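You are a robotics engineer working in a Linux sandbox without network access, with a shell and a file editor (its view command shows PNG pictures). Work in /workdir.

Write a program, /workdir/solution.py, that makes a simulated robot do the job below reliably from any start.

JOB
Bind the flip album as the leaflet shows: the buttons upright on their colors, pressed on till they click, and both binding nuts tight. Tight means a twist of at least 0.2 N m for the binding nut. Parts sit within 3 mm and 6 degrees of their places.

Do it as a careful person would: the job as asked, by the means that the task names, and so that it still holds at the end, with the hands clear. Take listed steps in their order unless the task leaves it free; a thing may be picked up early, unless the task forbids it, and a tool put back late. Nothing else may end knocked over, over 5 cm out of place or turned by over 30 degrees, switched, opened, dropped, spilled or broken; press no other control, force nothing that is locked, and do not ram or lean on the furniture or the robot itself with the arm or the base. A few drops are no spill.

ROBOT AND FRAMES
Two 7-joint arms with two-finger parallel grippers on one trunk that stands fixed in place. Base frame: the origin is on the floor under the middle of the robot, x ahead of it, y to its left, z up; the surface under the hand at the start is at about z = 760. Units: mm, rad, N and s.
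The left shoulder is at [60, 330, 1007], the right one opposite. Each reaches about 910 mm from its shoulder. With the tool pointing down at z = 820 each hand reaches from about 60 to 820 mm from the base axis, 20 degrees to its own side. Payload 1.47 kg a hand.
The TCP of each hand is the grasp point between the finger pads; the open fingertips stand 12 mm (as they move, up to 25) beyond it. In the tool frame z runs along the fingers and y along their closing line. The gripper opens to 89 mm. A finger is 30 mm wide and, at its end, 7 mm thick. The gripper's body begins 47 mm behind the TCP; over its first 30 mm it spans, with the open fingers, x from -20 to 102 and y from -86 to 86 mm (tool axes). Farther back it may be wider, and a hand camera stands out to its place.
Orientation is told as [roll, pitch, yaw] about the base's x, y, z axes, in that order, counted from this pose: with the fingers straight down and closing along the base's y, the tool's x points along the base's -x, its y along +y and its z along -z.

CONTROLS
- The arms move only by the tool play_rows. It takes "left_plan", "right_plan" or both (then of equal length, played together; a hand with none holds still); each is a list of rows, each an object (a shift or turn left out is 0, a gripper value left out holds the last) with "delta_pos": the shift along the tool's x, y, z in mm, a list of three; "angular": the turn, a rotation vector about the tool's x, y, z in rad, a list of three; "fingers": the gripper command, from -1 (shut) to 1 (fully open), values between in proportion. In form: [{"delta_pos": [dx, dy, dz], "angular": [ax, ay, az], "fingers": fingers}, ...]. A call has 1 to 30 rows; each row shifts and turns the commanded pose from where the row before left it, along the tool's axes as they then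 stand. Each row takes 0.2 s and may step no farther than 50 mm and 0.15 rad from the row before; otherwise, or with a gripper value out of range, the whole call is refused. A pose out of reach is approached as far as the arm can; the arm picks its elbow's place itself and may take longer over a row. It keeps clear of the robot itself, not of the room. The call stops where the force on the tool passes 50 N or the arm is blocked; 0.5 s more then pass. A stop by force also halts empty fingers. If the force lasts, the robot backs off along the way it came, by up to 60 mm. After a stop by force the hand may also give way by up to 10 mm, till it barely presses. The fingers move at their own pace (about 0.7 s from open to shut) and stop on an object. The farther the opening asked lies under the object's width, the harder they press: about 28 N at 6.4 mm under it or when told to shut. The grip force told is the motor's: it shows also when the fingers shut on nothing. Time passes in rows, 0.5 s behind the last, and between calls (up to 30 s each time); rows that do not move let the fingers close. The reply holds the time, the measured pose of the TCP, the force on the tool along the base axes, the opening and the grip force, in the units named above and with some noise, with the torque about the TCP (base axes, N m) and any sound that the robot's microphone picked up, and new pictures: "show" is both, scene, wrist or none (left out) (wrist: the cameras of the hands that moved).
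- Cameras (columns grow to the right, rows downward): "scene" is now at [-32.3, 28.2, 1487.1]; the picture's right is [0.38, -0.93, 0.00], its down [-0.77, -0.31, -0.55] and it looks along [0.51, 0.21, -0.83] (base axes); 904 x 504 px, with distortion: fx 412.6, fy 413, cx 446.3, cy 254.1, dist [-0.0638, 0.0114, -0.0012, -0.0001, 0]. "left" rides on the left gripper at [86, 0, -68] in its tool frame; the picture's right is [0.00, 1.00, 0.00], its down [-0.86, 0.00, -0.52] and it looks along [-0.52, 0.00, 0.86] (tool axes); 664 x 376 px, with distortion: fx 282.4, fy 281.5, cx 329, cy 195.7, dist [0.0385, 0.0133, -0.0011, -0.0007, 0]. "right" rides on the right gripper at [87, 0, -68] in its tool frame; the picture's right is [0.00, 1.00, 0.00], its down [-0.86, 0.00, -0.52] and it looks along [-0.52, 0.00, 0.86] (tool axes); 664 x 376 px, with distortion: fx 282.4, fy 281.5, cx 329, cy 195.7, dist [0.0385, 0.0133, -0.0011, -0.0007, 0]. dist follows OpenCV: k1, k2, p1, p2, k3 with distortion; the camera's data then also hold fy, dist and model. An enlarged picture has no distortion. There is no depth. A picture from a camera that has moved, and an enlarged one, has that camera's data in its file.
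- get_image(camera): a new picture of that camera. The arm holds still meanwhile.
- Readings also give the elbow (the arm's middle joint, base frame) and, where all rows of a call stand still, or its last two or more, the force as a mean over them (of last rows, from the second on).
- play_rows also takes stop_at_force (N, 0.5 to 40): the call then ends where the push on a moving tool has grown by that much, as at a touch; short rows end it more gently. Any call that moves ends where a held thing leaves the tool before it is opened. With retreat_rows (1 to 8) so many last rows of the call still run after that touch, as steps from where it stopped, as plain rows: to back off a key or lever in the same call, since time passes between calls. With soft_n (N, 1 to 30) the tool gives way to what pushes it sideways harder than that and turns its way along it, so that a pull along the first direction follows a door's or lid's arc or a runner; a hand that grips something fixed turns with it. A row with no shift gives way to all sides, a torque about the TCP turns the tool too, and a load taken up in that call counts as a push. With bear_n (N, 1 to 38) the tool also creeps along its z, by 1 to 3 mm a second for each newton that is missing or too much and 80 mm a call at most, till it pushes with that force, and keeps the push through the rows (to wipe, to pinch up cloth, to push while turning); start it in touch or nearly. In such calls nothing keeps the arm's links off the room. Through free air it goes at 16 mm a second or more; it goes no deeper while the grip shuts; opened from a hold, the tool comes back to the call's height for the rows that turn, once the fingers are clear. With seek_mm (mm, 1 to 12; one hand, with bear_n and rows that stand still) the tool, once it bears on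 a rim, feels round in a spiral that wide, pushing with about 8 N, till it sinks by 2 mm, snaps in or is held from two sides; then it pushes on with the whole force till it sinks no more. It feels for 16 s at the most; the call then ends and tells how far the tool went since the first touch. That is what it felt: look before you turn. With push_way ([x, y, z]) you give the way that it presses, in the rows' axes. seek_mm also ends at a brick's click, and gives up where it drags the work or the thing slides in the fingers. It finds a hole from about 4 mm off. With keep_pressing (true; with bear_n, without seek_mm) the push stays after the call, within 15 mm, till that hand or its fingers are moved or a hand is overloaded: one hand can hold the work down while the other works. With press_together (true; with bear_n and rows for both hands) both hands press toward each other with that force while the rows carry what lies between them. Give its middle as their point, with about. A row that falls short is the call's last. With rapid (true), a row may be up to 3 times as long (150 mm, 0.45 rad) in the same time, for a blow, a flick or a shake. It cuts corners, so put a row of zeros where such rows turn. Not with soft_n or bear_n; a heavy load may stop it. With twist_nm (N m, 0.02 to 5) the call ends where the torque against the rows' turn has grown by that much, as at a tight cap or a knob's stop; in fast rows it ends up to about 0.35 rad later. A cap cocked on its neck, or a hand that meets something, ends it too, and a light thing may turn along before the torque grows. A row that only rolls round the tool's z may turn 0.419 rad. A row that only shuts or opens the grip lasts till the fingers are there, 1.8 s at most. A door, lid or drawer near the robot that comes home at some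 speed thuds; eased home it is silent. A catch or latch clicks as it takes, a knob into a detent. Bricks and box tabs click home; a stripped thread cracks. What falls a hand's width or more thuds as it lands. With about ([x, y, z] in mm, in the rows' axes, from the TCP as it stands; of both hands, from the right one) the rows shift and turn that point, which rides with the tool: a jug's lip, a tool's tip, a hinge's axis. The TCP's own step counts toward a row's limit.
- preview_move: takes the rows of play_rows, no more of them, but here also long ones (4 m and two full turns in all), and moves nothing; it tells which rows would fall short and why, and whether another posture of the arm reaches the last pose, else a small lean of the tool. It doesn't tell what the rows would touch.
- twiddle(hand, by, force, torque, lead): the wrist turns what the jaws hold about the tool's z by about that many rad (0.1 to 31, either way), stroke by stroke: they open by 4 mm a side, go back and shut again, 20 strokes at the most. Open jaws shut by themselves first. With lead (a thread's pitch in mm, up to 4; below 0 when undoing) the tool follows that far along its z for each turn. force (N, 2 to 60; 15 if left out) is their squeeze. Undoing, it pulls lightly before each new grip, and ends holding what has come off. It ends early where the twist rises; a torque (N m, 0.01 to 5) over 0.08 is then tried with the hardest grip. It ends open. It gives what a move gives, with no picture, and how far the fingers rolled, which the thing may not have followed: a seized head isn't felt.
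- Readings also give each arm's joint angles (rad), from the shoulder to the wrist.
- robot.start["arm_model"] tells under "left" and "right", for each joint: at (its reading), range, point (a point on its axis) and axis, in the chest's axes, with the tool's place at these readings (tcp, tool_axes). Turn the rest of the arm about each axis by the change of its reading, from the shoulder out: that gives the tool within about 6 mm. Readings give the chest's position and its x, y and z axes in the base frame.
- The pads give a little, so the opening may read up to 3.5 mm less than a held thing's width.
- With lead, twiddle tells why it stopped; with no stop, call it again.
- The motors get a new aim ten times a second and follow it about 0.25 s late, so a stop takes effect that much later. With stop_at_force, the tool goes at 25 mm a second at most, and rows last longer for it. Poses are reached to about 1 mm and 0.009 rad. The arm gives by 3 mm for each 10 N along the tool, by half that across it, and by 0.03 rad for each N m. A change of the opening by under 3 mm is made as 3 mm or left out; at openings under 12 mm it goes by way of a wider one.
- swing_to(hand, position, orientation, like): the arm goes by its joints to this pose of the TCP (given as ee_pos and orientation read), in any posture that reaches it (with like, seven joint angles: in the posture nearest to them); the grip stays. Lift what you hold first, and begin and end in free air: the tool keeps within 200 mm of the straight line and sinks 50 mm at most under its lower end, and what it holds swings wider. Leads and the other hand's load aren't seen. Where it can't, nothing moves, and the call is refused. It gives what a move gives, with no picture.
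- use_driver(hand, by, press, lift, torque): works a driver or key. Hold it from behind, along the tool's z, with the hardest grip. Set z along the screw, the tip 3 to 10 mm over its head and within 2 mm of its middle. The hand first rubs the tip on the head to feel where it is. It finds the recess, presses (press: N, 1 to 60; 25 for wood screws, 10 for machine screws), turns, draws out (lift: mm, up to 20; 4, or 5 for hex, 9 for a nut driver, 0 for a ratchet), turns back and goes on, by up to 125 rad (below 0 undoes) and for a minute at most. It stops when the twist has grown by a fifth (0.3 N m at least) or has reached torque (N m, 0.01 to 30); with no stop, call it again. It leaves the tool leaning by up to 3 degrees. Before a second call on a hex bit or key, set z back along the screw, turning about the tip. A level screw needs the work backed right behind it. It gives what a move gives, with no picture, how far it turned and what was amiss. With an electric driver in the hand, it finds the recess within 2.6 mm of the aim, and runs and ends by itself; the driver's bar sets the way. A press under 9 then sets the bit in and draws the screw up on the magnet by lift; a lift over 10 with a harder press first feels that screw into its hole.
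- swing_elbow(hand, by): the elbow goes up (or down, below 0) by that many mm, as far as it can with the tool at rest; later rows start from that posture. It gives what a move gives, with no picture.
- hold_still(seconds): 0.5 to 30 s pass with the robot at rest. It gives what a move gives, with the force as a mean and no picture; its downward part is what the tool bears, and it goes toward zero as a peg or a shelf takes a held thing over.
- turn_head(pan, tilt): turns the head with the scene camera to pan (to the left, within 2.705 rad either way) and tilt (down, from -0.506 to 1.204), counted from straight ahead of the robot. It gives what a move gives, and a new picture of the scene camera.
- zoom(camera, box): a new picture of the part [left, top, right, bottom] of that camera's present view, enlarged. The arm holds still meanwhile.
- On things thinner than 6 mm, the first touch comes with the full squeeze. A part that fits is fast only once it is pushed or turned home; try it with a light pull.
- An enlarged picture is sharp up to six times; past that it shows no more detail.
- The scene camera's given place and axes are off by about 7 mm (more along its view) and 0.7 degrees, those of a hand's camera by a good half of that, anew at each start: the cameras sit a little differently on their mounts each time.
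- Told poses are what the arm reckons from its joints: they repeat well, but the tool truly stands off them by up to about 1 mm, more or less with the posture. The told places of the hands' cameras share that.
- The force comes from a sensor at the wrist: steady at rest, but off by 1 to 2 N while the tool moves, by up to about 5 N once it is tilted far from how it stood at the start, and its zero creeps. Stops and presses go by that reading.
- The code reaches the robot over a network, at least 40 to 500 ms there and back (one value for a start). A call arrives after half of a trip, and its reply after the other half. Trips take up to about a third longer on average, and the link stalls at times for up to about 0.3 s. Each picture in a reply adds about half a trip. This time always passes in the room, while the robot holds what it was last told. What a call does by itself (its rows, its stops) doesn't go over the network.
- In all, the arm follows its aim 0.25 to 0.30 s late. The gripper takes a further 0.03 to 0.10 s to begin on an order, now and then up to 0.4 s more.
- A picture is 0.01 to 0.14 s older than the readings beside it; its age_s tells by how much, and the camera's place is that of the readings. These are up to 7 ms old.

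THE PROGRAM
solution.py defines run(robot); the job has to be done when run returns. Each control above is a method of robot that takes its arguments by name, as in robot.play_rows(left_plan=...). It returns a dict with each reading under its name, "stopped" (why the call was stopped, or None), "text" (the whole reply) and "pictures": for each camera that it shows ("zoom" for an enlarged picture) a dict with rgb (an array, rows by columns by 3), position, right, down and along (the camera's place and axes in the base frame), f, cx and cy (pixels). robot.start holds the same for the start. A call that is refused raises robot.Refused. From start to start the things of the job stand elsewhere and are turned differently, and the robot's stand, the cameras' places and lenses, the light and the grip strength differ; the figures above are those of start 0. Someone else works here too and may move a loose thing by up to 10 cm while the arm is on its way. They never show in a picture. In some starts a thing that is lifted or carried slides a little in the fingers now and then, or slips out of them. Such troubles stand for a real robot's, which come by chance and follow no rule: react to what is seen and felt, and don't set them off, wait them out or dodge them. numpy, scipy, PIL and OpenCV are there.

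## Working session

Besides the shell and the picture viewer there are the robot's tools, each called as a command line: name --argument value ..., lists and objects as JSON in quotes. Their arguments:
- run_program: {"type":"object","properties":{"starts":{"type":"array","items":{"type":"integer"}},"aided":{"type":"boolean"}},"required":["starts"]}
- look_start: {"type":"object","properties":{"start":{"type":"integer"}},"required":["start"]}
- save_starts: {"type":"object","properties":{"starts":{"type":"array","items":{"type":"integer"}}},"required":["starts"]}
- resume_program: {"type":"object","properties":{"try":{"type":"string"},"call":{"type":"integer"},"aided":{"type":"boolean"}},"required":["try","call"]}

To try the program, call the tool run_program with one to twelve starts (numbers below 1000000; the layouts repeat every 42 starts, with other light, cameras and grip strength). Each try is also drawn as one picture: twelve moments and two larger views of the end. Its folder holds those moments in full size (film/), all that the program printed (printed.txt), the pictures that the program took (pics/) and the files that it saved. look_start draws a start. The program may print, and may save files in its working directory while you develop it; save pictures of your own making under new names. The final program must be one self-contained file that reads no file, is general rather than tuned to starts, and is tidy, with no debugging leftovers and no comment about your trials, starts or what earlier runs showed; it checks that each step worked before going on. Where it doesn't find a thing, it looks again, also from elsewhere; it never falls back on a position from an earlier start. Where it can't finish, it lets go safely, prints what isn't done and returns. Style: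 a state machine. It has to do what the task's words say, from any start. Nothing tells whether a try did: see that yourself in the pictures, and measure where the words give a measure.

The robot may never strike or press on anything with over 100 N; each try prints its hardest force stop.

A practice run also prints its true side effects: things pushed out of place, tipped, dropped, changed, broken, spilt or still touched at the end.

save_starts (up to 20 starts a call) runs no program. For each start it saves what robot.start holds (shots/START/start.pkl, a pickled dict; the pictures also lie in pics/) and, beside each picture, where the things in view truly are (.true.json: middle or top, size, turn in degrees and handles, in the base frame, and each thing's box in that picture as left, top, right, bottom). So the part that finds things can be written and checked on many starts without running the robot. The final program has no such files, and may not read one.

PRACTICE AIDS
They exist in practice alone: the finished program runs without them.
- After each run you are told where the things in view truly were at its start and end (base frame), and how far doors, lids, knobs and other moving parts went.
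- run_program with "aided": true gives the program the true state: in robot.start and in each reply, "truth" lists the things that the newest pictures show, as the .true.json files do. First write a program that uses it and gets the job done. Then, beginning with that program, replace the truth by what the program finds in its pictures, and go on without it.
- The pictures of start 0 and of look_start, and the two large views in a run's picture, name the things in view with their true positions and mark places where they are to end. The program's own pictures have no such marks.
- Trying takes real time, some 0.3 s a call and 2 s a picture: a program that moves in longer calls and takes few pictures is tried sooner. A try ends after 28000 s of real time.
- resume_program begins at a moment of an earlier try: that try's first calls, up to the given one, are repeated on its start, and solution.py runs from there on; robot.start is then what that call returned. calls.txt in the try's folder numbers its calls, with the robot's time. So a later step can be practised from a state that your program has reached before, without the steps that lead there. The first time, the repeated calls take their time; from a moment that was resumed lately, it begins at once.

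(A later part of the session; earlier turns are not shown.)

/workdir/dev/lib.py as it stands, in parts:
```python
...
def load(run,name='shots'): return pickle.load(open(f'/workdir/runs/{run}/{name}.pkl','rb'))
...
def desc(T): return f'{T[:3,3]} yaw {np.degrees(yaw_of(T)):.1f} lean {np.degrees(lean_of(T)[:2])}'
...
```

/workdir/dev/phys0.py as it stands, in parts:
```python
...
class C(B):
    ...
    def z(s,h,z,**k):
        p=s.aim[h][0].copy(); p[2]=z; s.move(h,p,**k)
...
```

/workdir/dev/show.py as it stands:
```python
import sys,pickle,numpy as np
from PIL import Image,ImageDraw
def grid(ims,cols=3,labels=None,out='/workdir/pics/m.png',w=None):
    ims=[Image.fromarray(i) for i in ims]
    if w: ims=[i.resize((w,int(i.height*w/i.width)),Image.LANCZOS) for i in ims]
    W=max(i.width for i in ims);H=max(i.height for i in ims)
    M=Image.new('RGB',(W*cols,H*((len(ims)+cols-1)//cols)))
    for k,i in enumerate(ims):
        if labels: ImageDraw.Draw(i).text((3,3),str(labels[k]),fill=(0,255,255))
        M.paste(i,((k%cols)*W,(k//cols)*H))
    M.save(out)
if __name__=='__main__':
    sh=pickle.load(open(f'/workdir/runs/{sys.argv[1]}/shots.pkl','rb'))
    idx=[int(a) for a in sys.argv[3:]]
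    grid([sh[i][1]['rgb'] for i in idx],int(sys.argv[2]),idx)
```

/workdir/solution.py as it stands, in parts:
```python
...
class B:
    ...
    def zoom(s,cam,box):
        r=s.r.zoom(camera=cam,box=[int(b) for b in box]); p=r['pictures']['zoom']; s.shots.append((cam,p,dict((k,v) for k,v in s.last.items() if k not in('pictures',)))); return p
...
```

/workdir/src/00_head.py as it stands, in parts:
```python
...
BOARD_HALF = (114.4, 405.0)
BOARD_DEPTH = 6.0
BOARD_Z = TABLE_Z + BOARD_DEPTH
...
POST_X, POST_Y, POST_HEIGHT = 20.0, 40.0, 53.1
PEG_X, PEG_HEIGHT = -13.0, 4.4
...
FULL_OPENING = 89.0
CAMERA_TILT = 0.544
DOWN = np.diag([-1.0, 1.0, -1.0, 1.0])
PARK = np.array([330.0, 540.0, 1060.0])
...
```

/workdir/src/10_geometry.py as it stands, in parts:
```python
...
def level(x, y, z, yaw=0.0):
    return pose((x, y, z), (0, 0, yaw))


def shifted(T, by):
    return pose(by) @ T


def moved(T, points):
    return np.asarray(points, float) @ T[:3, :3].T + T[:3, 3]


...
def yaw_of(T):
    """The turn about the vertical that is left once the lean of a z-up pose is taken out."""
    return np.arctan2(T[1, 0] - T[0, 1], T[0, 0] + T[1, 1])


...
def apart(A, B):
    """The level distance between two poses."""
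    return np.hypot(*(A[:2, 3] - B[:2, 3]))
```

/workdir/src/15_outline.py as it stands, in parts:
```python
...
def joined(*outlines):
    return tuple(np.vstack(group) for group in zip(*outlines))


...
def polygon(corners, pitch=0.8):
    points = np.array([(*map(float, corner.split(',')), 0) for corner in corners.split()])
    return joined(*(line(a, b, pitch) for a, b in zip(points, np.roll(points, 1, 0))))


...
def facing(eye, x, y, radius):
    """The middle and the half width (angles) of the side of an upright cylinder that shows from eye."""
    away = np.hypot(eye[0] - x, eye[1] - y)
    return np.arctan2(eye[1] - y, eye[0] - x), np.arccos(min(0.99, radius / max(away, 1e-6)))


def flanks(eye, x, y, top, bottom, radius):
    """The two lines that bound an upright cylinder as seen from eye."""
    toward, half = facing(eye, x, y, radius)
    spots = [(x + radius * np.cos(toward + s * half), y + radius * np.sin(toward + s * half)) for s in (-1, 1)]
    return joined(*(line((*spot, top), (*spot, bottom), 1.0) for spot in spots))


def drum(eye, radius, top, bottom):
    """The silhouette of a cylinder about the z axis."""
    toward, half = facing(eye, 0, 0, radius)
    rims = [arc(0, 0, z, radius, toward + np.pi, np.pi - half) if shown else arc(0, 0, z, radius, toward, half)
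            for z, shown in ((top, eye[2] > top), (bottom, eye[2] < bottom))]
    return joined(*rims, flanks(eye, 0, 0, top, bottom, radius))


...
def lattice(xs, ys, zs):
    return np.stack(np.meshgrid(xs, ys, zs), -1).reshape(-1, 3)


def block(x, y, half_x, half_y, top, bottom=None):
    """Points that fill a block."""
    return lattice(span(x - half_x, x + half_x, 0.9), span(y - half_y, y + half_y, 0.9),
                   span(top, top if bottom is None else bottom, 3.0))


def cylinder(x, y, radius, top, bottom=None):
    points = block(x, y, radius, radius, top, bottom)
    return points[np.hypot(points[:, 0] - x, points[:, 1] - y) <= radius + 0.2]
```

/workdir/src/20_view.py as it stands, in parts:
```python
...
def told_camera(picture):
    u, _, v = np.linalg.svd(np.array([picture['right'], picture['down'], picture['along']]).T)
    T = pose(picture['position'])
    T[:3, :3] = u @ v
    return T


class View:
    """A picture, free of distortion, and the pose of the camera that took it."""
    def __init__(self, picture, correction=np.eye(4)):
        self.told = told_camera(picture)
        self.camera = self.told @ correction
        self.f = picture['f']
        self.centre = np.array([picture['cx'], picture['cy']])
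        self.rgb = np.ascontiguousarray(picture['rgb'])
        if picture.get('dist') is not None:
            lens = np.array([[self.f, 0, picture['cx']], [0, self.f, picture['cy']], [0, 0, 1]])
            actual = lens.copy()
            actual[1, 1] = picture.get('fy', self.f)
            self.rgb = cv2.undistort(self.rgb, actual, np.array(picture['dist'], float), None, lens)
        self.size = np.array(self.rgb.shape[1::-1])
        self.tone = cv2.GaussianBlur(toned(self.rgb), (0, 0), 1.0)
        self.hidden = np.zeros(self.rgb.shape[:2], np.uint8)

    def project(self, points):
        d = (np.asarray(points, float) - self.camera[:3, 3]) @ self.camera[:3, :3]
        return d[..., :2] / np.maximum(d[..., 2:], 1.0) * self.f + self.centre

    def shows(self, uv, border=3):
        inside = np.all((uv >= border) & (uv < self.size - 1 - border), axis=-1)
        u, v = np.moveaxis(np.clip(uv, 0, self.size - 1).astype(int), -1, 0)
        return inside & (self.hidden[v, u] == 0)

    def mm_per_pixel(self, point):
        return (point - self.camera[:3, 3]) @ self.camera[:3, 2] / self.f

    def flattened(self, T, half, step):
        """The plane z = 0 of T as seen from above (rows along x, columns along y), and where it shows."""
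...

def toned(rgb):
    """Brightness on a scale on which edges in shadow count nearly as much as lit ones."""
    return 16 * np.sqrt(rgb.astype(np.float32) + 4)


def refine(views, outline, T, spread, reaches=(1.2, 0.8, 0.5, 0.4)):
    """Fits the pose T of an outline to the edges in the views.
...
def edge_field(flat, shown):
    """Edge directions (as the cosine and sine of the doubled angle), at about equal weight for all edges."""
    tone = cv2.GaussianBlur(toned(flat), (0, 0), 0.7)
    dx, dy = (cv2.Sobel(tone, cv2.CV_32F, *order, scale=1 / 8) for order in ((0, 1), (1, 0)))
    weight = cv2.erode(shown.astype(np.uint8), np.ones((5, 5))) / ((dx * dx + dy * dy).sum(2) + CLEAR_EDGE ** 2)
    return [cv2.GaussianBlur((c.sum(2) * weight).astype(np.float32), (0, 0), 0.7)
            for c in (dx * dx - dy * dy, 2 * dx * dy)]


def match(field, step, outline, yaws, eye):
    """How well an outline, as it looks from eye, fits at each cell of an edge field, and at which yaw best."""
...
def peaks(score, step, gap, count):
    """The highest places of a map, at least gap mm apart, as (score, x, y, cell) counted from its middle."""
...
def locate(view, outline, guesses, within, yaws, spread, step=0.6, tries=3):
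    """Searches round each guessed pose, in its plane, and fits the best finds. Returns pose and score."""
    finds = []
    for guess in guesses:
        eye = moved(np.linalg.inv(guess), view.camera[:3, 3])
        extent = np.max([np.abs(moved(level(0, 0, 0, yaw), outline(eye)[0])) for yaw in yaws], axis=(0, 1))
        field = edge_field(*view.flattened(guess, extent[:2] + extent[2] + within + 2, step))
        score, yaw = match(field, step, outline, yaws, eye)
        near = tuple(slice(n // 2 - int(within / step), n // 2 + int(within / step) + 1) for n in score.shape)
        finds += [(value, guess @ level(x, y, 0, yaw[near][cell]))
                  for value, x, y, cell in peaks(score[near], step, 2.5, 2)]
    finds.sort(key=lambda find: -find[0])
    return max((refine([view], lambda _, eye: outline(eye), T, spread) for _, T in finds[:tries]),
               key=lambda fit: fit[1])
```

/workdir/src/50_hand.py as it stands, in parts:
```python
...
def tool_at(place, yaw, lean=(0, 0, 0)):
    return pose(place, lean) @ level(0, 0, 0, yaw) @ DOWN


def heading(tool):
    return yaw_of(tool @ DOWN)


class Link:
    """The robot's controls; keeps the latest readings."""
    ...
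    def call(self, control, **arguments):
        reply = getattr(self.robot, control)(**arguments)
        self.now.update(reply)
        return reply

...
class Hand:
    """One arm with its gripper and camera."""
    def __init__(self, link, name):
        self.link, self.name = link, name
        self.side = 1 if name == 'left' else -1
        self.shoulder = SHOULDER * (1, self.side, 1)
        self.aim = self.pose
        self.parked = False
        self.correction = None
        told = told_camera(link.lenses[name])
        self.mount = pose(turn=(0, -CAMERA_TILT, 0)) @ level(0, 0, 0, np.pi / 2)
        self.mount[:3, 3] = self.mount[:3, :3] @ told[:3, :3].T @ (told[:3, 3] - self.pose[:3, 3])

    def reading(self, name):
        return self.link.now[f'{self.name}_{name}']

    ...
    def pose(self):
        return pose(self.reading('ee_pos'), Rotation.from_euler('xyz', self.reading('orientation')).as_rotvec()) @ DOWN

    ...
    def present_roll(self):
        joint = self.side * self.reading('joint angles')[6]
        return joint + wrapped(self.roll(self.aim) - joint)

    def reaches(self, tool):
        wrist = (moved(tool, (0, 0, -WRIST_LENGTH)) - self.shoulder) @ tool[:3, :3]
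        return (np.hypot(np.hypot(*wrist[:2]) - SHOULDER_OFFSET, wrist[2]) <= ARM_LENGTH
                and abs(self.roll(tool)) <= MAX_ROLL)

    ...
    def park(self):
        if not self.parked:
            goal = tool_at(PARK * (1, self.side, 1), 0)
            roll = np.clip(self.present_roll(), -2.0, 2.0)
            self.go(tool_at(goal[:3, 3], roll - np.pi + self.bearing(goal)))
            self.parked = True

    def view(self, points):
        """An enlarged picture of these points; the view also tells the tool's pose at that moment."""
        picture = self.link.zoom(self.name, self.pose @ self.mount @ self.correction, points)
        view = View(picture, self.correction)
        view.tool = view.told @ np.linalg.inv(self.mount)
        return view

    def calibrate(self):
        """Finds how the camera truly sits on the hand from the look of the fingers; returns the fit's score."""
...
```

```bash
cd /workdir/src && python - <<'E'
import re
s=open('50_hand.py').read()
s=s.replace("""        told = told_camera(link.lenses[name])
        self.mount = pose(turn=(0, -CAMERA_TILT, 0)) @ level(0, 0, 0, np.pi / 2)
        self.mount[:3, 3] = self.mount[:3, :3] @ told[:3, :3].T @ (told[:3, 3] - self.pose[:3, 3])
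""","""        self.mount = pose(CAMERA_PLACE[name], (0, -CAMERA_TILT, 0)) @ level(0, 0, 0, np.pi / 2)
""")
open('50_hand.py','w').write(s)
s=open('00_head.py').read()
s=s.replace("CAMERA_TILT = 0.544\n","CAMERA_PLACE = {'left': (86.5, 0, -67.1), 'right': (86.6, 0, -67.9)}\nCAMERA_TILT = 0.544\n")
open('00_head.py','w').write(s)
s=open('20_view.py').read()
s=s.replace("""    return max((refine([view], lambda _, eye: outline(eye), T, spread) for _, T in finds[:tries]),
               key=lambda fit: fit[1])""","""    reaches = step * np.array([2.0, 1.4, 0.9, 0.7])
    return max((refine([view], lambda _, eye: outline(eye), T, spread, reaches) for _, T in finds[:tries]),
               key=lambda fit: fit[1])""")
s=s.replace("for value, x, y, cell in peaks(score[near], step, 2.5, 2)]","for value, x, y, cell in peaks(score[near], step, 4 * step, 2)]")
s=s.replace("""    def mm_per_pixel(self, point):""","""    def hide(self, points):
        hull = cv2.convexHull(np.clip(self.project(points), -1e4, 1e4).astype(np.int32))
        cv2.fillConvexPoly(self.hidden, hull, 1)

    def slid(self, T, z):
        \"\"\"The pose that looks the same as T but lies at height z.\"\"\"
        ray = T[:3, 3] - self.camera[:3, 3]
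        return shifted(T, ray * (z - T[2, 3]) / ray[2])

    def mm_per_pixel(self, point):""")
open('20_view.py','w').write(s)
E
cat > 30_parts.py <<'E'
# ---------------------------------------------------------------- the kinds of parts
# A part's frame lies in the middle of its top face, with x toward the posts once it is in the album.
# Colours are shares of red, green and blue (adding up to 3) next to those of the board's wood.

class Sheet:
    """A page or the front cover."""
    round = False

    def __init__(self, name, colour, depth, marks, raised):
        self.name, self.colour, self.depth = name, np.array(colour), depth
        self.edges = joined(box(0, 0, 0, 29, 60), *(arc(POST_X, s * POST_Y, 0, 3.42) for s in (-1, 1)), marks)
        self.body = np.vstack([block(0, 0, 29, 60, 0, -depth), *raised])
        self.rest = block(0, 0, 14, 45, -depth)

    def outline(self, eye):
        return self.edges


def page(name, colour):
    return Sheet(name, colour, 1.8, joined(box(-9, -28, 0, 16, 26), box(-9, -28, 6, 10.6, 20.6, 1.0)),
                 [block(-9, -28, 12, 22, 6), cylinder(-9.5, 27, 17, 6), block(-11, 27, 12, 22, 6)])


class Spacer:
    name, round, depth = 'spacer', False, 6.0
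    body = block(0, 0, 7, 56, 0, -6)
    rest = np.vstack([block(0, s * 30, 22, 4, -6) for s in (-1, 1)])

    def outline(self, eye):
        return joined(box(0, 0, 0, 7, 56, 1.0, 1.5, eye, 6.0), *(arc(0, s * POST_Y, 0, 3.45, pitch=0.6) for s in (-1, 1)))


class Washer:
    name, round, radius, depth = 'washer', True, 8.4, 4.0
    body = cylinder(0, 0, 8.4, 0, -4)
    rest = np.vstack([cylinder(0, 0, 5.5, -4), cylinder(0, 0, 2.5, 4)])

    def outline(self, eye):
        return joined(drum(eye, 8.4, 0, -4), arc(0, 0, 0, 8.4, *facing(eye, 0, 0, 8.4)), arc(0, 0, 0, 3.45, pitch=0.7))


class Button:
    round, radius, depth = True, 11.0, 10.0
    body = cylinder(0, 0, 11, 0, -10)
    rest = np.zeros((0, 3))

    def __init__(self, name, colour, peg_y, icon):
        self.name, self.colour, self.peg_y, self.icon = name, np.array(colour), peg_y, polygon(icon)

    def outline(self, eye):
        return drum(eye, 11, -0.8, -9.6)


class Nut:
    name, round, radius, depth = 'nut', True, 12.4, 20.0
    colour = np.array([1.42, 1.2, 0.38])
    body = np.vstack([cylinder(0, 0, 12.4, 0, -10), cylinder(0, 0, 6, -10, -20)])
    rest = np.zeros((0, 3))

    def outline(self, eye):
        return joined(drum(eye, 12.2, -0.8, -9.6), arc(0, 0, 0, 11.4, *facing(eye, 0, 0, 12.2)))


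BUTTONS = [
    Button('pumpkin button', (1.63, 0.95, 0.42), 42, '0,0 1,1'),
    Button('ghost button', (0.85, 0.68, 1.47), 14, '0,0 1,1'),
    Button('cat button', (0.9, 1.36, 0.73), -14, '0,0 1,1'),
    Button('bat button', (1.26, 1.22, 0.52), -42, '0,0 1,1')]
BACK_COVER = page('back cover', (1.16, 1.04, 0.8))
SHEETS = [page('green page', (0.91, 1.37, 0.72)), page('cream page', (0.9, 0.99, 1.11)),
          page('purple page', (0.85, 0.68, 1.47)), page('orange page', (1.63, 0.97, 0.4)),
          Sheet('front cover', (0.83, 0.91, 1.26), 2.6,
                joined(*(arc(PEG_X, button.peg_y, 0, 12.42, pitch=1.5) for button in BUTTONS)),
                [cylinder(PEG_X, button.peg_y, 2.5, PEG_HEIGHT) for button in BUTTONS])]
SPACER, WASHER, NUT = Spacer(), Washer(), Nut()

JIG = np.vstack([block(0, s * 65, 35, 4, 0.5) for s in (-1, 1)]
                + [block(r * 32, s * 58, 3, 11, 0.5) for r in (-1, 1) for s in (-1, 1)]
                + [cylinder(POST_X, s * POST_Y, 3, POST_HEIGHT) for s in (-1, 1)] + [BACK_COVER.body])


def board_outline(eye):
    return box(0, 0, 0, *BOARD_HALF, 5.0, 5.0, eye, BOARD_DEPTH)


def posts_outline(eye):
    return joined(*(edge for s in (-1, 1) for edge in (
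        arc(POST_X, s * POST_Y, POST_HEIGHT, 2.0, pitch=0.5),
        flanks(eye, POST_X, s * POST_Y, POST_HEIGHT - 1.5, POST_HEIGHT - 7.5, 2.9))))


class Part:
    def __init__(self, kind, T):
        self.kind, self.pose = kind, T


E
cat > 40_survey.py <<'E'
# ---------------------------------------------------------------- finding the board and the parts

Sighting = namedtuple('Sighting', 'score kind pose view')


def find_board(view):
    """The board's pose in a wide picture, or None."""
    middle = view.slid(view.camera @ level(0, 0, 1), BOARD_Z)
    T, score = locate(view, board_outline, [level(*middle[:3, 3])], 400, np.radians(np.arange(-20, 21)),
                      (10, 10, 10, 0.012, 0.012, 0.02), step=5.0)
    return T if score > 0.75 else None


class Chart:
    """What one view shows of the board's surroundings, seen from above in the plane of the parts' tops."""
    STEP = 1.25

    def __init__(self, view, board, middle, half):
        self.view, self.board = view, board
        self.frame = board @ level(*middle, 11)
        self.eye = moved(np.linalg.inv(self.frame), view.camera[:3, 3])
        flat, self.shown = view.flattened(self.frame, half, self.STEP)
        self.field = edge_field(flat, self.shown)
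        bare, shown = view.flattened(board, np.array(BOARD_HALF) - 5, 4.0)
        self.wood = np.median(bare[shown], axis=0) + 4
        self.colour, self.light = self.coloured(flat)

    def coloured(self, rgb):
        share = (rgb + 4.0) / self.wood
        return share / share.mean(-1, keepdims=True), share.mean(-1)

    def matches(self, outline, yaws, count, gap):
        score, yaw = match(self.field, self.STEP, outline, yaws, self.eye)
        return [self.frame @ level(x, y, 0, yaw[cell]) for value, x, y, cell in peaks(score, self.STEP, gap, count)
                if value > 0.25]

    def fitted(self, kind, guesses):
        T, score = locate(self.view, kind.outline, guesses, 3, np.radians([-2, 0, 2]), (2, 2, 3, 0.02, 0.02, 0.03))
        return Sighting(score * self.view.shows(self.view.project(moved(T, kind.body[::20]))).mean(), kind, T, self.view)

    def sheets(self, kinds, yaws):
        for T in self.matches(lambda _: box(0, 0, 0, 29, 60), yaws, 4, 40):
            for guess in (T, T @ level(0, 0, 0, np.pi)):
                band = self.view.flattened(guess @ level(POST_X, 0, 0), (6, 30), 2.0)[0]
                colour = self.coloured(np.median(band, axis=(0, 1)))[0]
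                kind = min([BACK_COVER, *SHEETS], key=lambda kind: np.linalg.norm(kind.colour - colour))
                if kind in kinds:
                    yield self.fitted(kind, [guess])

    def spacers(self, yaws):
        for T in self.matches(SPACER.outline, yaws, 7, 12):
            strip = self.view.flattened(T, (3, 50), 2.0)[0]
            if self.coloured(np.percentile(strip, 75, axis=(0, 1)))[1] < 0.6:
                yield self.fitted(SPACER, [self.view.slid(T, T[2, 3] + 4)])

    def blobs(self, colour, radius, count):
        """The places where a round patch shows this colour, with how much of it does."""
        near = np.exp(-(np.linalg.norm(self.colour - colour, axis=2) / (0.5 * np.linalg.norm(colour - 1))) ** 4)
        patch = cv2.getStructuringElement(cv2.MORPH_ELLIPSE, (2 * round(radius / self.STEP) + 1,) * 2)
        share = cv2.filter2D(near * (self.light > 0.15) * self.shown, -1, patch / patch.sum())
        return [(value, self.frame @ level(x, y, 0)) for value, x, y, _ in peaks(share, self.STEP, 2 * radius, count)]


E
cd ../dev && cat > s4.py <<'E'
from lib import *
ims=[]
for s in range(10):
    sh=load(f'005_start{s}'); tr=load(f'005_start{s}','truth'); t0=time.time()
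    B=find_board(View(sh[0][1])); vs=[View(x[1]) for x in sh[1:]]
    T,q=refine(vs,lambda _,e:board_outline(e),B,(10,10,10,.012,.012,.02),(10,8,6,4,2,1))
    c=[t for t in tr if t['name']=='purple album page'][0]['centre']; B=level(c[0]+52,c[1]+165,766)
    D=B@np.linalg.inv(T)
    for v in vs: v.camera=D@v.camera
    pickle.dump((vs,B),open(f'/tmp/head{s}.pkl','wb'))
    print(s,round(q,2),desc(np.linalg.inv(B)@T),time.time()-t0)
    if s>2: continue
    for v,y in zip(vs,(-270,0,270)):
        ch=Chart(v,B,(0,y),(160,200)); t0=time.time()
        for f in [*ch.sheets([BACK_COVER,*SHEETS],np.radians(np.arange(-90,90,3))),*ch.spacers(np.radians(np.arange(-90,90,3)))]:
            if f.score>0.3: print('   ',f.kind.name,round(f.score,2),desc(np.linalg.inv(B)@f.pose))
        print(time.time()-t0)
E
python s4.py
```

```text
0 0.97 [-4.67  2.58  7.85] yaw 0.3 lean [-0.28 -0.42] 0.4241013526916504
    purple page 0.94 [ -53.58 -165.14   13.43] yaw 0.0 lean [-0.06 -0.07]
    purple page 0.57 [ -53.66 -165.15   13.41] yaw 180.0 lean [-0.16 -0.19]
    cream page 0.54 [  71.3  -318.45    8.3 ] yaw 0.2 lean [ 0.23 -0.56]
    cream page 0.53 [  71.22 -318.51    8.45] yaw -179.5 lean [ 0.68 -0.51]
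    cream page 0.51 [  24.64 -317.42   11.42] yaw 0.2 lean [ 0.18 -0.17]
    cream page 0.47 [  26.64 -318.23    8.69] yaw -179.9 lean [ 0.22 -0.52]
    cream page 0.48 [ -62.37 -324.3     8.97] yaw 0.2 lean [ 0.32 -0.62]
    cream page 0.48 [ -63.42 -324.04   10.72] yaw -179.8 lean [ 0.31 -0.42]
    spacer 0.94 [  89.25 -320.55   13.55] yaw -0.5 lean [-0.58  0.84]
    spacer 0.96 [   1.75 -320.72   12.61] yaw -0.6 lean [-0.9   0.98]
    spacer 0.96 [ -86.69 -320.67   12.88] yaw -0.6 lean [-0.95  1.42]
    spacer 0.96 [ -42.82 -320.59   13.29] yaw -0.5 lean [-0.82  1.24]
    spacer 0.93 [  45.35 -320.6    13.33] yaw -0.5 lean [-0.7   0.92]
1.2665772438049316
    back cover 0.86 [ 3.62  1.16 10.05] yaw -0.2 lean [-0.24 -0.72]
    back cover 0.6 [-0.99  0.42 16.59] yaw -179.9 lean [0.28 0.11]
    purple page 0.95 [ -53.35 -165.12   13.22] yaw 0.0 lean [-0.02 -0.09]
    purple page 0.54 [ -53.42 -165.13   13.23] yaw 180.0 lean [-0.1  -0.16]
    front cover 0.96 [ 53.88 166.42  10.  ] yaw 0.3 lean [ 0.43 -0.17]
    front cover 0.53 [ 53.72 166.21   6.8 ] yaw 179.4 lean [-0.84 -0.12]
    green page 0.93 [-53.14 164.41  12.89] yaw 0.1 lean [ 0.09 -0.01]
    green page 0.57 [-52.88 164.53  12.42] yaw -179.8 lean [ 0.26 -0.1 ]
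    spacer 0.54 [-135.17  144.35   19.76] yaw -0.3 lean [ 0.03 -0.79]
    spacer 0.51 [-137.61   29.9    24.69] yaw -0.3 lean [-0.48 -0.85]
    spacer 0.5 [-138.07   -9.32   25.46] yaw -0.1 lean [-0.25 -1.54]
    spacer 0.54 [-138.23    6.65   25.73] yaw -0.2 lean [-0.44 -1.6 ]
    spacer 0.47 [-137.56  -27.44   24.6 ] yaw 0.3 lean [ 0.49 -1.18]
1.264277696609497
    orange page 0.92 [-53.22 319.13  12.93] yaw 0.1 lean [ 0.08 -0.03]
    back cover 0.61 [-53.52 318.53  13.35] yaw -179.7 lean [0.42 0.01]
    front cover 0.96 [ 53.86 166.41  10.06] yaw 0.3 lean [ 0.38 -0.16]
    front cover 0.53 [ 51.56 165.49   9.69] yaw -179.9 lean [0.16 0.12]
    cream page 0.88 [ 51.11 319.51  12.29] yaw 0.1 lean [ 0.19 -0.06]
    cream page 0.6 [ 51.27 319.66  12.06] yaw -179.9 lean [ 0.23 -0.14]
    green page 0.93 [-53.08 164.46  12.84] yaw 0.1 lean [ 0.08 -0.02]
    green page 0.58 [-52.63 164.71  12.07] yaw -179.8 lean [ 0.29 -0.17]
    spacer 0.59 [-134.13  255.7    18.17] yaw -0.2 lean [-0.42 -0.37]
    spacer 0.55 [-134.1   239.48   18.07] yaw -0.6 lean [-1.13 -0.54]
    spacer 0.58 [-133.87  272.98   17.59] yaw -0.3 lean [-0.53 -0.94]
1.194035291671753
1 0.97 [ 3.5  -6.27  6.32] yaw -0.5 lean [-0.56 -0.55] 0.42070937156677246
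    purple page 0.9 [ -53.07 -165.13   12.66] yaw 0.0 lean [-0.05 -0.09]
    front cover 0.52 [ -52.98 -165.11   12.45] yaw 179.9 lean [-0.18 -0.14]
    cream page 0.5 [  71.02 -318.17    8.46] yaw 0.3 lean [ 0.32 -0.39]
    cream page 0.51 [  71.83 -318.49    7.5 ] yaw -179.7 lean [ 0.44 -0.45]
    cream page 0.47 [  25.48 -317.67   10.14] yaw 0.2 lean [ 0.19 -0.21]
    cream page 0.44 [  26.81 -318.27    8.37] yaw -179.8 lean [ 0.31 -0.46]
    cream page 0.45 [ -60.73 -319.09    6.37] yaw 0.4 lean [ 0.7  -0.85]
    cream page 0.45 [ -61.78 -318.38    8.09] yaw -179.8 lean [ 0.28 -0.65]
    spacer 0.94 [  90.02 -320.67   12.57] yaw -0.4 lean [-0.48  2.35]
    spacer 0.96 [ -41.61 -320.86   11.52] yaw -0.7 lean [-1.11  1.69]
    spacer 0.95 [   2.54 -320.84   11.58] yaw -0.8 lean [-1.12  2.12]
    spacer 0.96 [ -85.72 -320.89   11.39] yaw -0.8 lean [-1.31  1.32]
    spacer 0.94 [  46.19 -320.69   12.19] yaw -0.7 lean [-0.89  1.8 ]
1.2584526538848877
    front cover 0.93 [ 54.54 166.72   9.18] yaw 0.4 lean [ 0.51 -0.22]
    front cover 0.51 [ 51.75 165.64   9.28] yaw -179.9 lean [0.17 0.38]
    purple page 0.9 [ -52.99 -165.07   12.64] yaw 0.0 lean [-0.06 -0.09]
    front cover 0.53 [ -52.99 -165.09   12.58] yaw -180.0 lean [ 0.05 -0.14]
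    back cover 0.83 [-0.55  0.53 15.9 ] yaw 0.2 lean [ 0.27 -0.02]
    back cover 0.56 [-0.17  0.74 15.33] yaw -180.0 lean [0.25 0.05]
    green page 0.91 [-52.69 164.56  12.3 ] yaw 0.1 lean [0.17 0.09]
    green page 0.56 [-52.62 164.57  12.18] yaw -179.8 lean [0.27 0.14]
    spacer 0.61 [-136.12  137.46   21.49] yaw 0.0 lean [ 0.02 -1.35]
    spacer 0.66 [-137.41   84.77   23.88] yaw -0.0 lean [ 0.14 -1.52]
    spacer 0.64 [-137.45   73.23   23.97] yaw -0.5 lean [-0.86 -1.42]
    spacer 0.63 [-136.19  126.81   21.62] yaw -0.1 lean [-0.26 -1.39]
    spacer 0.61 [-136.22  112.36   21.7 ] yaw -0.4 lean [-0.83 -1.38]
    spacer 0.62 [-136.27   97.25   21.82] yaw -0.8 lean [-1.4  -1.15]
    spacer 0.61 [-137.91   59.25   24.84] yaw -0.8 lean [-1.44 -1.39]
1.3076515197753906
    orange page 0.85 [-53.07 318.8   12.73] yaw 0.2 lean [0.34 0.23]
    back cover 0.59 [-52.75 319.08  12.19] yaw -179.7 lean [0.5  0.17]
    cream page 0.85 [ 50.77 319.01  12.61] yaw 0.2 lean [ 0.23 -0.07]
    cream page 0.61 [ 50.89 319.13  12.4 ] yaw -179.8 lean [ 0.24 -0.15]
    front cover 0.94 [ 54.39 166.62   9.36] yaw 0.4 lean [ 0.47 -0.18]
    front cover 0.49 [ 50.36 160.76  14.99] yaw -179.6 lean [0.57 0.78]
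    green page 0.92 [-52.86 164.38  12.63] yaw 0.1 lean [0.11 0.18]
    green page 0.56 [-52.44 164.59  11.96] yaw -179.7 lean [0.35 0.17]
    spacer 0.55 [-132.77  248.32   15.38] yaw -0.3 lean [-0.48 -0.63]
    spacer 0.52 [-133.63  222.15   16.98] yaw -0.1 lean [-0.12 -0.61]
    spacer 0.54 [-133.47  234.88   16.67] yaw -0.5 lean [-0.89 -0.65]
    spacer 0.57 [-132.64  270.45   15.28] yaw -0.0 lean [0.11 0.28]
1.234339714050293
2 0.74 [-8.13 -9.97  1.51] yaw 0.4 lean [0.82 0.3 ] 0.42029380798339844
    purple page 0.91 [ -56.31 -161.28   15.4 ] yaw -0.5 lean [-0.68 -0.58]
    purple page 0.58 [ -56.02 -161.33   14.78] yaw 179.3 lean [-0.94 -0.76]
    cream page 0.51 [ -22.84 -320.78   13.77] yaw 0.1 lean [ 0.25 -0.72]
    cream page 0.48 [ -20.97 -321.82   10.95] yaw 179.9 lean [-0.03 -1.15]
    cream page 0.52 [  21.49 -321.29   14.06] yaw 0.2 lean [ 0.21 -0.68]
    cream page 0.48 [  23.   -322.25   11.95] yaw 179.8 lean [-0.11 -1.04]
    cream page 0.54 [  65.   -321.8    15.26] yaw -0.4 lean [-0.51 -0.61]
    cream page 0.52 [  69.04 -323.12   10.19] yaw -179.7 lean [ 0.43 -1.17]
    spacer 0.94 [  88.64 -320.46   13.74] yaw -1.7 lean [-1.93  1.05]
    spacer 0.96 [  44.34 -320.02   13.42] yaw -1.6 lean [-1.99  0.69]
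    spacer 0.97 [   0.37 -319.76   12.6 ] yaw -1.7 lean [-2.25  0.8 ]
    spacer 0.97 [ -44.11 -319.3    12.41] yaw -1.6 lean [-2.25  0.41]
    spacer 0.95 [ -89.15 -318.49   13.23] yaw -1.4 lean [-2.02  0.31]
1.262160062789917
    purple page 0.9 [ -56.3  -161.33   15.46] yaw -0.6 lean [-0.8  -0.51]
    purple page 0.56 [ -56.09 -161.34   14.98] yaw 179.3 lean [-1.03 -0.69]
    back cover 0.82 [-1.75  2.32 16.5 ] yaw -0.8 lean [-1.17 -0.35]
    cream page 0.56 [-2.    2.16 16.81] yaw 179.4 lean [-0.7  -0.18]
    front cover 0.95 [ 54.12 168.16   9.25] yaw -0.2 lean [-0.2  -0.43]
    front cover 0.48 [ 54.45 168.49   9.23] yaw 179.3 lean [-0.74 -0.23]
    green page 0.88 [-52.49 168.15  10.89] yaw -0.7 lean [-0.94 -0.58]
    green page 0.54 [-56.04 165.44  16.44] yaw -180.0 lean [0.31 0.05]
    spacer 0.62 [-137.56  145.1    23.32] yaw -0.4 lean [-0.46 -1.42]
    spacer 0.62 [-139.65   46.83   26.41] yaw 0.2 lean [ 0.54 -2.08]
    spacer 0.66 [-137.82   96.72   23.49] yaw -0.9 lean [-1.18 -1.26]
    spacer 0.62 [-136.26  120.89   20.67] yaw -1.3 lean [-2.19 -1.53]
    spacer 0.66 [-140.12   82.26   27.68] yaw -0.3 lean [-0.04 -1.57]
1.2873544692993164
    orange page 0.91 [-51.71 322.06  10.35] yaw -0.6 lean [-0.79 -0.16]
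    back cover 0.61 [-51.44 322.26   9.81] yaw 179.4 lean [-0.68 -0.26]
    front cover 0.94 [ 54.51 168.32   8.82] yaw -0.2 lean [-0.15 -0.46]
    front cover 0.49 [ 54.48 168.5    9.25] yaw 179.3 lean [-0.76 -0.18]
    cream page 0.87 [ 52.7  321.48   9.99] yaw -0.5 lean [-0.6 -0.4]
    cream page 0.58 [ 52.51 321.38  10.21] yaw 179.4 lean [-0.64 -0.43]
    green page 0.86 [-52.36 168.19  10.81] yaw -0.7 lean [-0.93 -0.58]
    green page 0.54 [-56.1  165.4   16.72] yaw 179.9 lean [0.23 0.16]
    spacer 0.59 [-132.86  262.5    15.71] yaw -0.1 lean [0.4  0.33]
1.2063355445861816
3 0.81 [ -2.01   5.24 -15.23] yaw 1.0 lean [0.35 0.69] 0.42708516120910645
4 0.98 [12.29  5.2  10.91] yaw -0.0 lean [ 0.3  -0.93] 0.43204259872436523
5 0.96 [ 5.22  3.87 12.32] yaw 0.5 lean [ 0.03 -0.05] 0.4176464080810547
6 0.73 [ 3.66 -0.87 -5.81] yaw 0.9 lean [0.65 0.63] 0.4329948425292969
7 0.96 [ 1.51  2.96 -2.5 ] yaw 0.1 lean [-0.19  0.1 ] 0.42360472679138184
8 0.99 [ 5.53 -5.74 11.9 ] yaw -0.9 lean [ 0.07 -0.41] 0.4299755096435547
9 0.99 [ 3.63 -8.34  4.57] yaw -0.5 lean [-0.33 -0.05] 0.4225296974182129
```

```bash
cd /workdir/dev && cat > s4.py <<'E'
from lib import *
import copy
ims=[]
for s in range(10):
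    sh=load(f'005_start{s}'); tr=load(f'005_start{s}','truth'); t0=time.time()
    B=find_board(View(sh[0][1])); vs=[View(x[1]) for x in sh[1:]]
    ds=[copy.copy(v) for v in vs]
    for d in ds: d.tone=cv2.GaussianBlur(toned(np.minimum(d.rgb,0.25*np.percentile(d.rgb,75,axis=(0,1)))),(0,0),1.0)
    T,q=refine(ds,lambda _,e:board_outline(e),B,(10,10,10,.012,.012,.02),(10,8,6,4,2))
    T,q=refine(vs,lambda _,e:board_outline(e),T,(10,10,10,.012,.012,.02),(1.5,1))
    c=[t for t in tr if t['name']=='purple album page'][0]['centre']; B=level(c[0]+52,c[1]+165,766)
    D=B@np.linalg.inv(T)
    for v in vs: v.camera=D@v.camera
    pickle.dump((vs,B),open(f'/tmp/head{s}.pkl','wb'))
    print(s,round(q,2),desc(np.linalg.inv(B)@T))
    for v in vs:
        for t in tr:
            if 'page' in t['name'] or 'cover' in t['name']: v.hide(moved(level(*t['centre'][:2],777),lattice([-31,31],[-62,62],[-9,2])))
        v.hide(moved(B,lattice([-31,31],[-62,62],[15])))
    chs=[Chart(v,B,(0,y),(160,200)) for v,y in zip(vs,(-270,0,270))]
    for k in [*BUTTONS,NUT]:
        f=sorted([b for ch in chs for b in ch.blobs(k.colour,k.radius,3)],key=lambda b:-b[0]); g=[]
        for v,T in f:
            if all(apart(T,U)>12 for _,U in g): g.append((v,T))
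        tt=[np.array(t['centre'][:2])-B[:2,3] for t in tr if t['name']==k.name]
        print('   ',k.name,*tt,'|',*[f'{v:.2f} {np.round(T[:2,3]-B[:2,3])}' for v,T in g[:4]])
E
python s4.py
```

```text
0 0.97 [-4.67  2.58  7.85] yaw 0.3 lean [-0.28 -0.42]
    pumpkin button [-121. -162.] | 0.60 [54. 66.] 0.53 [-125.  105.] 0.25 [46. 46.] 0.23 [-126. -161.]
    ghost button [ 131. -105.] | 0.82 [ 122. -106.] 0.21 [ 102. -106.] 0.08 [-79. -29.] 0.08 [142. -99.]
    cat button [  77. -186.] | 0.60 [  70. -186.] 0.16 [108. 126.] 0.09 [  86. -200.] 0.08 [  86. -172.]
    bat button [109. 126.] | 0.98 [-122.  108.] 0.97 [60. 69.] 0.50 [101. 122.] 0.12 [  69. -186.]
    nut | 0.90 [56. 66.] 0.87 [-124.  106.] 0.32 [101. 122.] 0.10 [-125. -162.]
1 0.97 [ 3.5  -6.27  6.32] yaw -0.5 lean [-0.56 -0.55]
    pumpkin button [  33. -107.] | 0.70 [  28. -108.] 0.63 [  48. -191.] 0.62 [80. 49.] 0.21 [ 112. -136.]
    ghost button [ 107. -200.] | 0.72 [ 100. -200.] 0.15 [ 121. -199.] 0.15 [  84. -199.] 0.08 [160.  70.]
    cat button [126. -78.] | 0.84 [116. -79.] 0.39 [115. -91.] 0.10 [132. -65.] 0.08 [130. -95.]
    bat button [ 118. -137.] | 0.97 [  52. -190.] 0.96 [86. 51.] 0.93 [ 112. -136.] 0.18 [  31. -191.]
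    nut | 0.96 [  50. -191.] 0.89 [82. 50.] 0.64 [ 112. -136.] 0.33 [  29. -108.]
2 0.97 [-9.22 -7.26  2.11] yaw -0.2 lean [ 0.13 -0.06]
    pumpkin button [ 134. -119.] | 0.62 [ 60. -91.] 0.60 [109.   6.] 0.60 [ 121. -118.] 0.30 [ 160. -119.]
    ghost button [-120.  -25.] | 0.65 [-125.  -26.] 0.08 [-79. -29.] 0.07 [-79.  30.] 0.03 [ -42. -328.]
    cat button [  42. -144.] | 0.54 [  39. -144.] 0.04 [  19. -136.] 0.04 [  59. -151.] 0.02 [118. 124.]
    bat button [120. 124.] | 0.97 [115.   8.] 0.97 [ 68. -91.] 0.87 [112. 122.] 0.20 [ 46. -90.]
    nut | 0.91 [ 65. -91.] 0.91 [111.   8.] 0.56 [114. 122.] 0.20 [ 160. -120.]
3 0.97 [ -3.92   7.24 -13.21] yaw 0.5 lean [-0.29  0.47]
    pumpkin button [  42. -137.] | 0.63 [118. 135.] 0.57 [81.  0.] 0.41 [  35. -139.] 0.18 [ 142. -140.]
    ghost button [ 118. -142.] | 0.77 [ 112. -142.] 0.09 [-79. -31.] 0.07 [-82.  31.] 0.07 [160. 209.]
    cat button [122.  20.] | 0.81 [115.  18.] 0.09 [129.  34.] 0.05 [101.   1.] 0.00 [ 150. -190.]
    bat button [80. 41.] | 0.98 [86.  1.] 0.96 [124. 139.] 0.37 [72. 38.] 0.17 [104. 130.]
    nut | 0.90 [120. 136.] 0.89 [84.  0.] 0.27 [74. 39.] 0.10 [  36. -139.]
4 0.98 [12.29  5.2  10.91] yaw -0.0 lean [ 0.3  -0.93]
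    pumpkin button [-87.  70.] | 0.62 [-91.  68.] 0.59 [  41. -184.] 0.57 [  39. -136.] 0.17 [ 105. -192.]
    ghost button [129.  22.] | 0.78 [121.  20.] 0.17 [105.   6.] 0.10 [101.  28.] 0.04 [160. 208.]
    cat button [74. 22.] | 0.60 [70. 20.] 0.10 [ 112. -194.] 0.08 [50. 12.] 0.00 [ 111. -214.]
    bat button [ 114. -193.] | 0.98 [  46. -184.] 0.98 [  44. -135.] 0.44 [ 100. -200.] 0.09 [-89.  70.]
    nut | 0.89 [  44. -184.] 0.89 [  41. -136.] 0.34 [ 100. -200.] 0.21 [-90.  70.]
5 0.96 [ 5.22  3.87 12.32] yaw 0.5 lean [ 0.04 -0.05]
    pumpkin button [-122. -273.] | 0.72 [  85. -165.] 0.64 [100. -20.] 0.36 [-131. -270.] 0.28 [ 112. -374.]
    ghost button [100. -77.] | 0.80 [ 98. -75.] 0.15 [ 76. -78.] 0.08 [ 84. -91.] 0.06 [159.  80.]
    cat button [   7. -116.] | 0.55 [   4. -116.] 0.10 [ -18. -115.] 0.03 [  20. -102.] 0.03 [ 122. -378.]
    bat button [ 130. -380.] | 0.95 [110. -20.] 0.93 [  92. -166.] 0.49 [ 112. -374.] 0.25 [  -2. -115.]
    nut | 0.89 [  89. -165.] 0.88 [106. -20.] 0.38 [ 114. -374.] 0.24 [ 52. -40.]
6 0.99 [ 1.22  1.49 -3.47] yaw 0.1 lean [-0.14  0.46]
    pumpkin button [  45. -183.] | 0.75 [  61. -225.] 0.66 [115. 274.] 0.37 [  36. -182.] 0.27 [ 146. -111.]
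    ghost button [  -2. -409.] | 0.70 [  -8. -408.] 0.07 [160.  72.] 0.07 [ -28. -400.] 0.07 [-79. -32.]
    cat button [-106. -232.] | 0.49 [-108. -231.] 0.09 [-129. -230.] 0.03 [-115. -251.] 0.00 [159. -94.]
    bat button [  6. -80.] | 0.92 [125. 278.] 0.91 [  68. -226.] 0.28 [ -2. -80.] 0.23 [105. 270.]
    nut | 0.93 [  64. -225.] 0.86 [121. 276.] 0.28 [ -1. -79.] 0.24 [ 46. -34.]
7 0.96 [ 1.5   2.96 -2.5 ] yaw 0.1 lean [-0.19  0.1 ]
    pumpkin button [ 119. -161.] | 0.84 [ 111. -159.] 0.59 [116.  25.] 0.47 [121. 352.] 0.24 [49. 42.]
    ghost button [-118. -142.] | 0.68 [-124. -141.] 0.08 [-104. -149.] 0.08 [160. -70.] 0.08 [154. 120.]
    cat button [  10. -192.] | 0.60 [   4. -190.] 0.09 [  25. -189.] 0.04 [  20. -204.] 0.03 [ -12. -176.]
    bat button [119. -89.] | 0.95 [122.  25.] 0.91 [129. 355.] 0.84 [110. -88.] 0.21 [ 56. -42.]
    nut | 0.88 [119.  25.] 0.81 [126. 354.] 0.53 [111. -89.] 0.37 [ 111. -159.]
8 0.99 [ 5.53 -5.73 11.9 ] yaw -0.9 lean [ 0.07 -0.42]
    pumpkin button [  41. -171.] | 0.64 [115. 205.] 0.61 [120.  76.] 0.59 [  34. -171.] 0.24 [45. 50.]
    ghost button [  96. -196.] | 0.73 [  92. -196.] 0.18 [ 109. -199.] 0.15 [  95. -180.] 0.08 [  71. -195.]
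    cat button [ 73. -54.] | 0.58 [ 68. -55.] 0.07 [ 84. -41.] 0.06 [-44. -18.] 0.00 [ 146. -190.]
    bat button [-43. -18.] | 0.95 [126.  80.] 0.93 [121. 209.] 0.46 [-49. -20.] 0.24 [ 56. -30.]
    nut | 0.93 [122.  78.] 0.88 [118. 206.] 0.26 [  36. -171.] 0.26 [-48. -21.]
9 0.99 [ 3.63 -8.34  4.58] yaw -0.5 lean [-0.33 -0.05]
    pumpkin button [ 133. -145.] | 0.64 [ 120. -145.] 0.60 [72. 45.] 0.26 [-94. -71.] 0.19 [ 102. -216.]
    ghost button [127.  43.] | 0.79 [119.  40.] 0.09 [105.  24.] 0.09 [-79. -29.] 0.06 [160. 209.]
    cat button [ 63. -59.] | 0.56 [ 58. -60.] 0.06 [ 71. -44.] 0.05 [ 71. -76.] 0.05 [ 109. -218.]
    bat button [ 110. -218.] | 0.98 [78. 46.] 0.92 [-89. -71.] 0.35 [ 101. -218.] 0.31 [56. 49.]
    nut | 0.91 [75. 46.] 0.61 [-91. -71.] 0.27 [51. 49.] 0.27 [ 102. -216.]
```

```bash
cd /workdir && python - <<'E'
s=open('src/40_survey.py').read()
a=s.index('    def blobs(')
s=s[:a]+'''    def blobs(self):
        """The places of strongly coloured round patches."""
        vivid = (np.linalg.norm(self.colour - 1, axis=2) > 0.3) & (self.light > 0.15) & self.shown
        patch = cv2.getStructuringElement(cv2.MORPH_ELLIPSE, (2 * round(11 / self.STEP) + 1,) * 2)
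        share = cv2.filter2D(vivid.astype(np.float32), -1, patch / patch.sum())
        return [self.frame @ level(x, y, 0) for value, x, y, _ in peaks(share, self.STEP, 19, 10) if value > 0.35]


def fit_board(views, board):
    """Fits the board's rim against the dark table."""
    spread, tones = (10, 10, 10, 0.012, 0.012, 0.02), [view.tone for view in views]
    for view in views:
        view.tone = toned(np.minimum(view.rgb, 0.25 * np.percentile(view.rgb, 85, axis=(0, 1))), 1.0)
    board, _ = refine(views, lambda _, eye: board_outline(eye), board, spread, (10, 8, 6, 4, 2))
    for view, tone in zip(views, tones):
        view.tone = tone
    return refine(views, lambda _, eye: board_outline(eye), board, spread, (1.5, 1.0))


'''
open('src/40_survey.py','w').write(s)
s=open('src/20_view.py').read()
s=s.replace("cv2.GaussianBlur(toned(self.rgb), (0, 0), 1.0)","toned(self.rgb, 1.0)").replace("cv2.GaussianBlur(toned(flat), (0, 0), 0.7)","toned(flat, 0.7)")
s=s.replace("def toned(rgb):","def toned(rgb, blur):").replace("    return 16 * np.sqrt(rgb.astype(np.float32) + 4)","    return cv2.GaussianBlur(16 * np.sqrt(rgb.astype(np.float32) + 4), (0, 0), blur)")
open('src/20_view.py','w').write(s)
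E
cat > dev/g1.py <<'E'
import pickle
def run(robot):
    L=Link(robot); H={n:Hand(L,n) for n in('left','right')}; out={'looks':[],'cal':{}}; truth={}
    def tr():
        for t in L.now.get('truth') or []: truth[t['name'],tuple(np.round(np.array(t['centre'])/20))]=t
    for h in H.values(): h.park(); print(h.name,'parked',h.present_roll(),h.side*h.reading('joint angles')[6],h.reading('elbow'))
    p=L.call('get_image',camera='scene')['pictures']['scene']; v=View(p); B=find_board(v); tr()
    ps=[L.zoom('scene',v.camera,moved(B@level(0,y,0),lattice([-150,160],[-150,150],[0]))) for y in(-315,-105,105,315)]
    out['head']=[p]+ps
    out['leaflet']=L.zoom('scene',v.camera,moved(B,[[160,-70,0],[160,240,0],[250,-70,240],[250,240,240]]))
    vs=[View(x) for x in ps]; T,q=fit_board(vs,B); B=level(*T[:2,3],BOARD_Z,yaw_of(T))
    big=[t for t in truth.values() if 'page' in t['name'] or 'cover' in t['name']]
    c=[t for t in big if t['name']=='purple album page'][0]['centre']; B=level(c[0]+52,c[1]+165,766); out['B']=B
    C=[]
    for v,y in zip(vs,(-315,-105,105,315)):
        v.camera=B@np.linalg.inv(T)@v.camera
        for t in big: v.hide(moved(level(*t['centre'][:2],777),lattice([-31,31],[-62,62],[-9,2])))
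        v.hide(moved(B,lattice([-31,31],[-62,62],[15])))
        for b in Chart(v,B,(0,y),(145,140)).blobs():
            b=v.slid(b,772)
            if all(apart(b,c)>12 for c in C): C.append(b)
    print(len(C),'candidates'); C.append(B@level(0,0,40)); C.sort(key=lambda c:c[1,3]); cur=None
    for c in C:
        for h in (H['left'],H['right']):
            G=[tool_at((*c[:2,3],LOOK_Z),a)@level(-20,0,0) for a in np.radians([90,-90,45,-45,0] if (c[0,3]-B[0,3])>60 else [90,-90,180,0])]
            G=[g for g in G if h.reaches(g)]
            if G: break
        else: print('no reach',c[:3,3]); continue
        if cur is not h:
            if cur: cur.park()
            cur=h; r=h.go(tool_at((B[0,3]-40,B[1,3]+(0 if h.side>0 else -250),LOOK_Z+10),h.side*np.pi/2))
            if h.correction is None: print('cal',h.name,r,h.calibrate(),h.correction[:3,3]); out['cal'][h.name]=h.correction
        for g in (G[0],G[-1]):
            mid=tool_at((min(g[0,3],B[0,3]+40),g[1,3],LOOK_Z),heading(g))
            r=h.go(mid,opening=70),h.go(g); w=30 if c[2,3]<790 else 70
            pic=L.zoom(h.name,h.pose@h.mount@h.correction,moved(c,lattice([-w,w],[-w,w],[0]))); tr()
            out['looks'].append((h.name,c,pic,{k:v for k,v in L.now.items() if k.startswith(h.name)}))
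            print(h.name,r,np.round(np.linalg.inv(g)@h.pose,1)[:3,3],'cam',np.round(np.linalg.inv(h.pose)@told_camera(pic)@np.linalg.inv(h.mount),2)[:3,3],'roll',round(h.present_roll(),2),h.side*h.reading('joint angles')[6],h.reading('elbow')[2])
    for i in range(3):
        L.call('hold_still',seconds=0.5); print(h.reading('ee_pos'),h.reading('orientation')); v=h.view(moved(c,lattice([-w,w],[-w,w],[0]))); print('  ',h.reading('ee_pos'),np.round(v.tool[:3,3],2))
    out['truth']=list(truth.values()); pickle.dump(out,open('data.pkl','wb'))
E
cat src/[0-9]*.py dev/g1.py > solution.py
```

```text
(no output)
```

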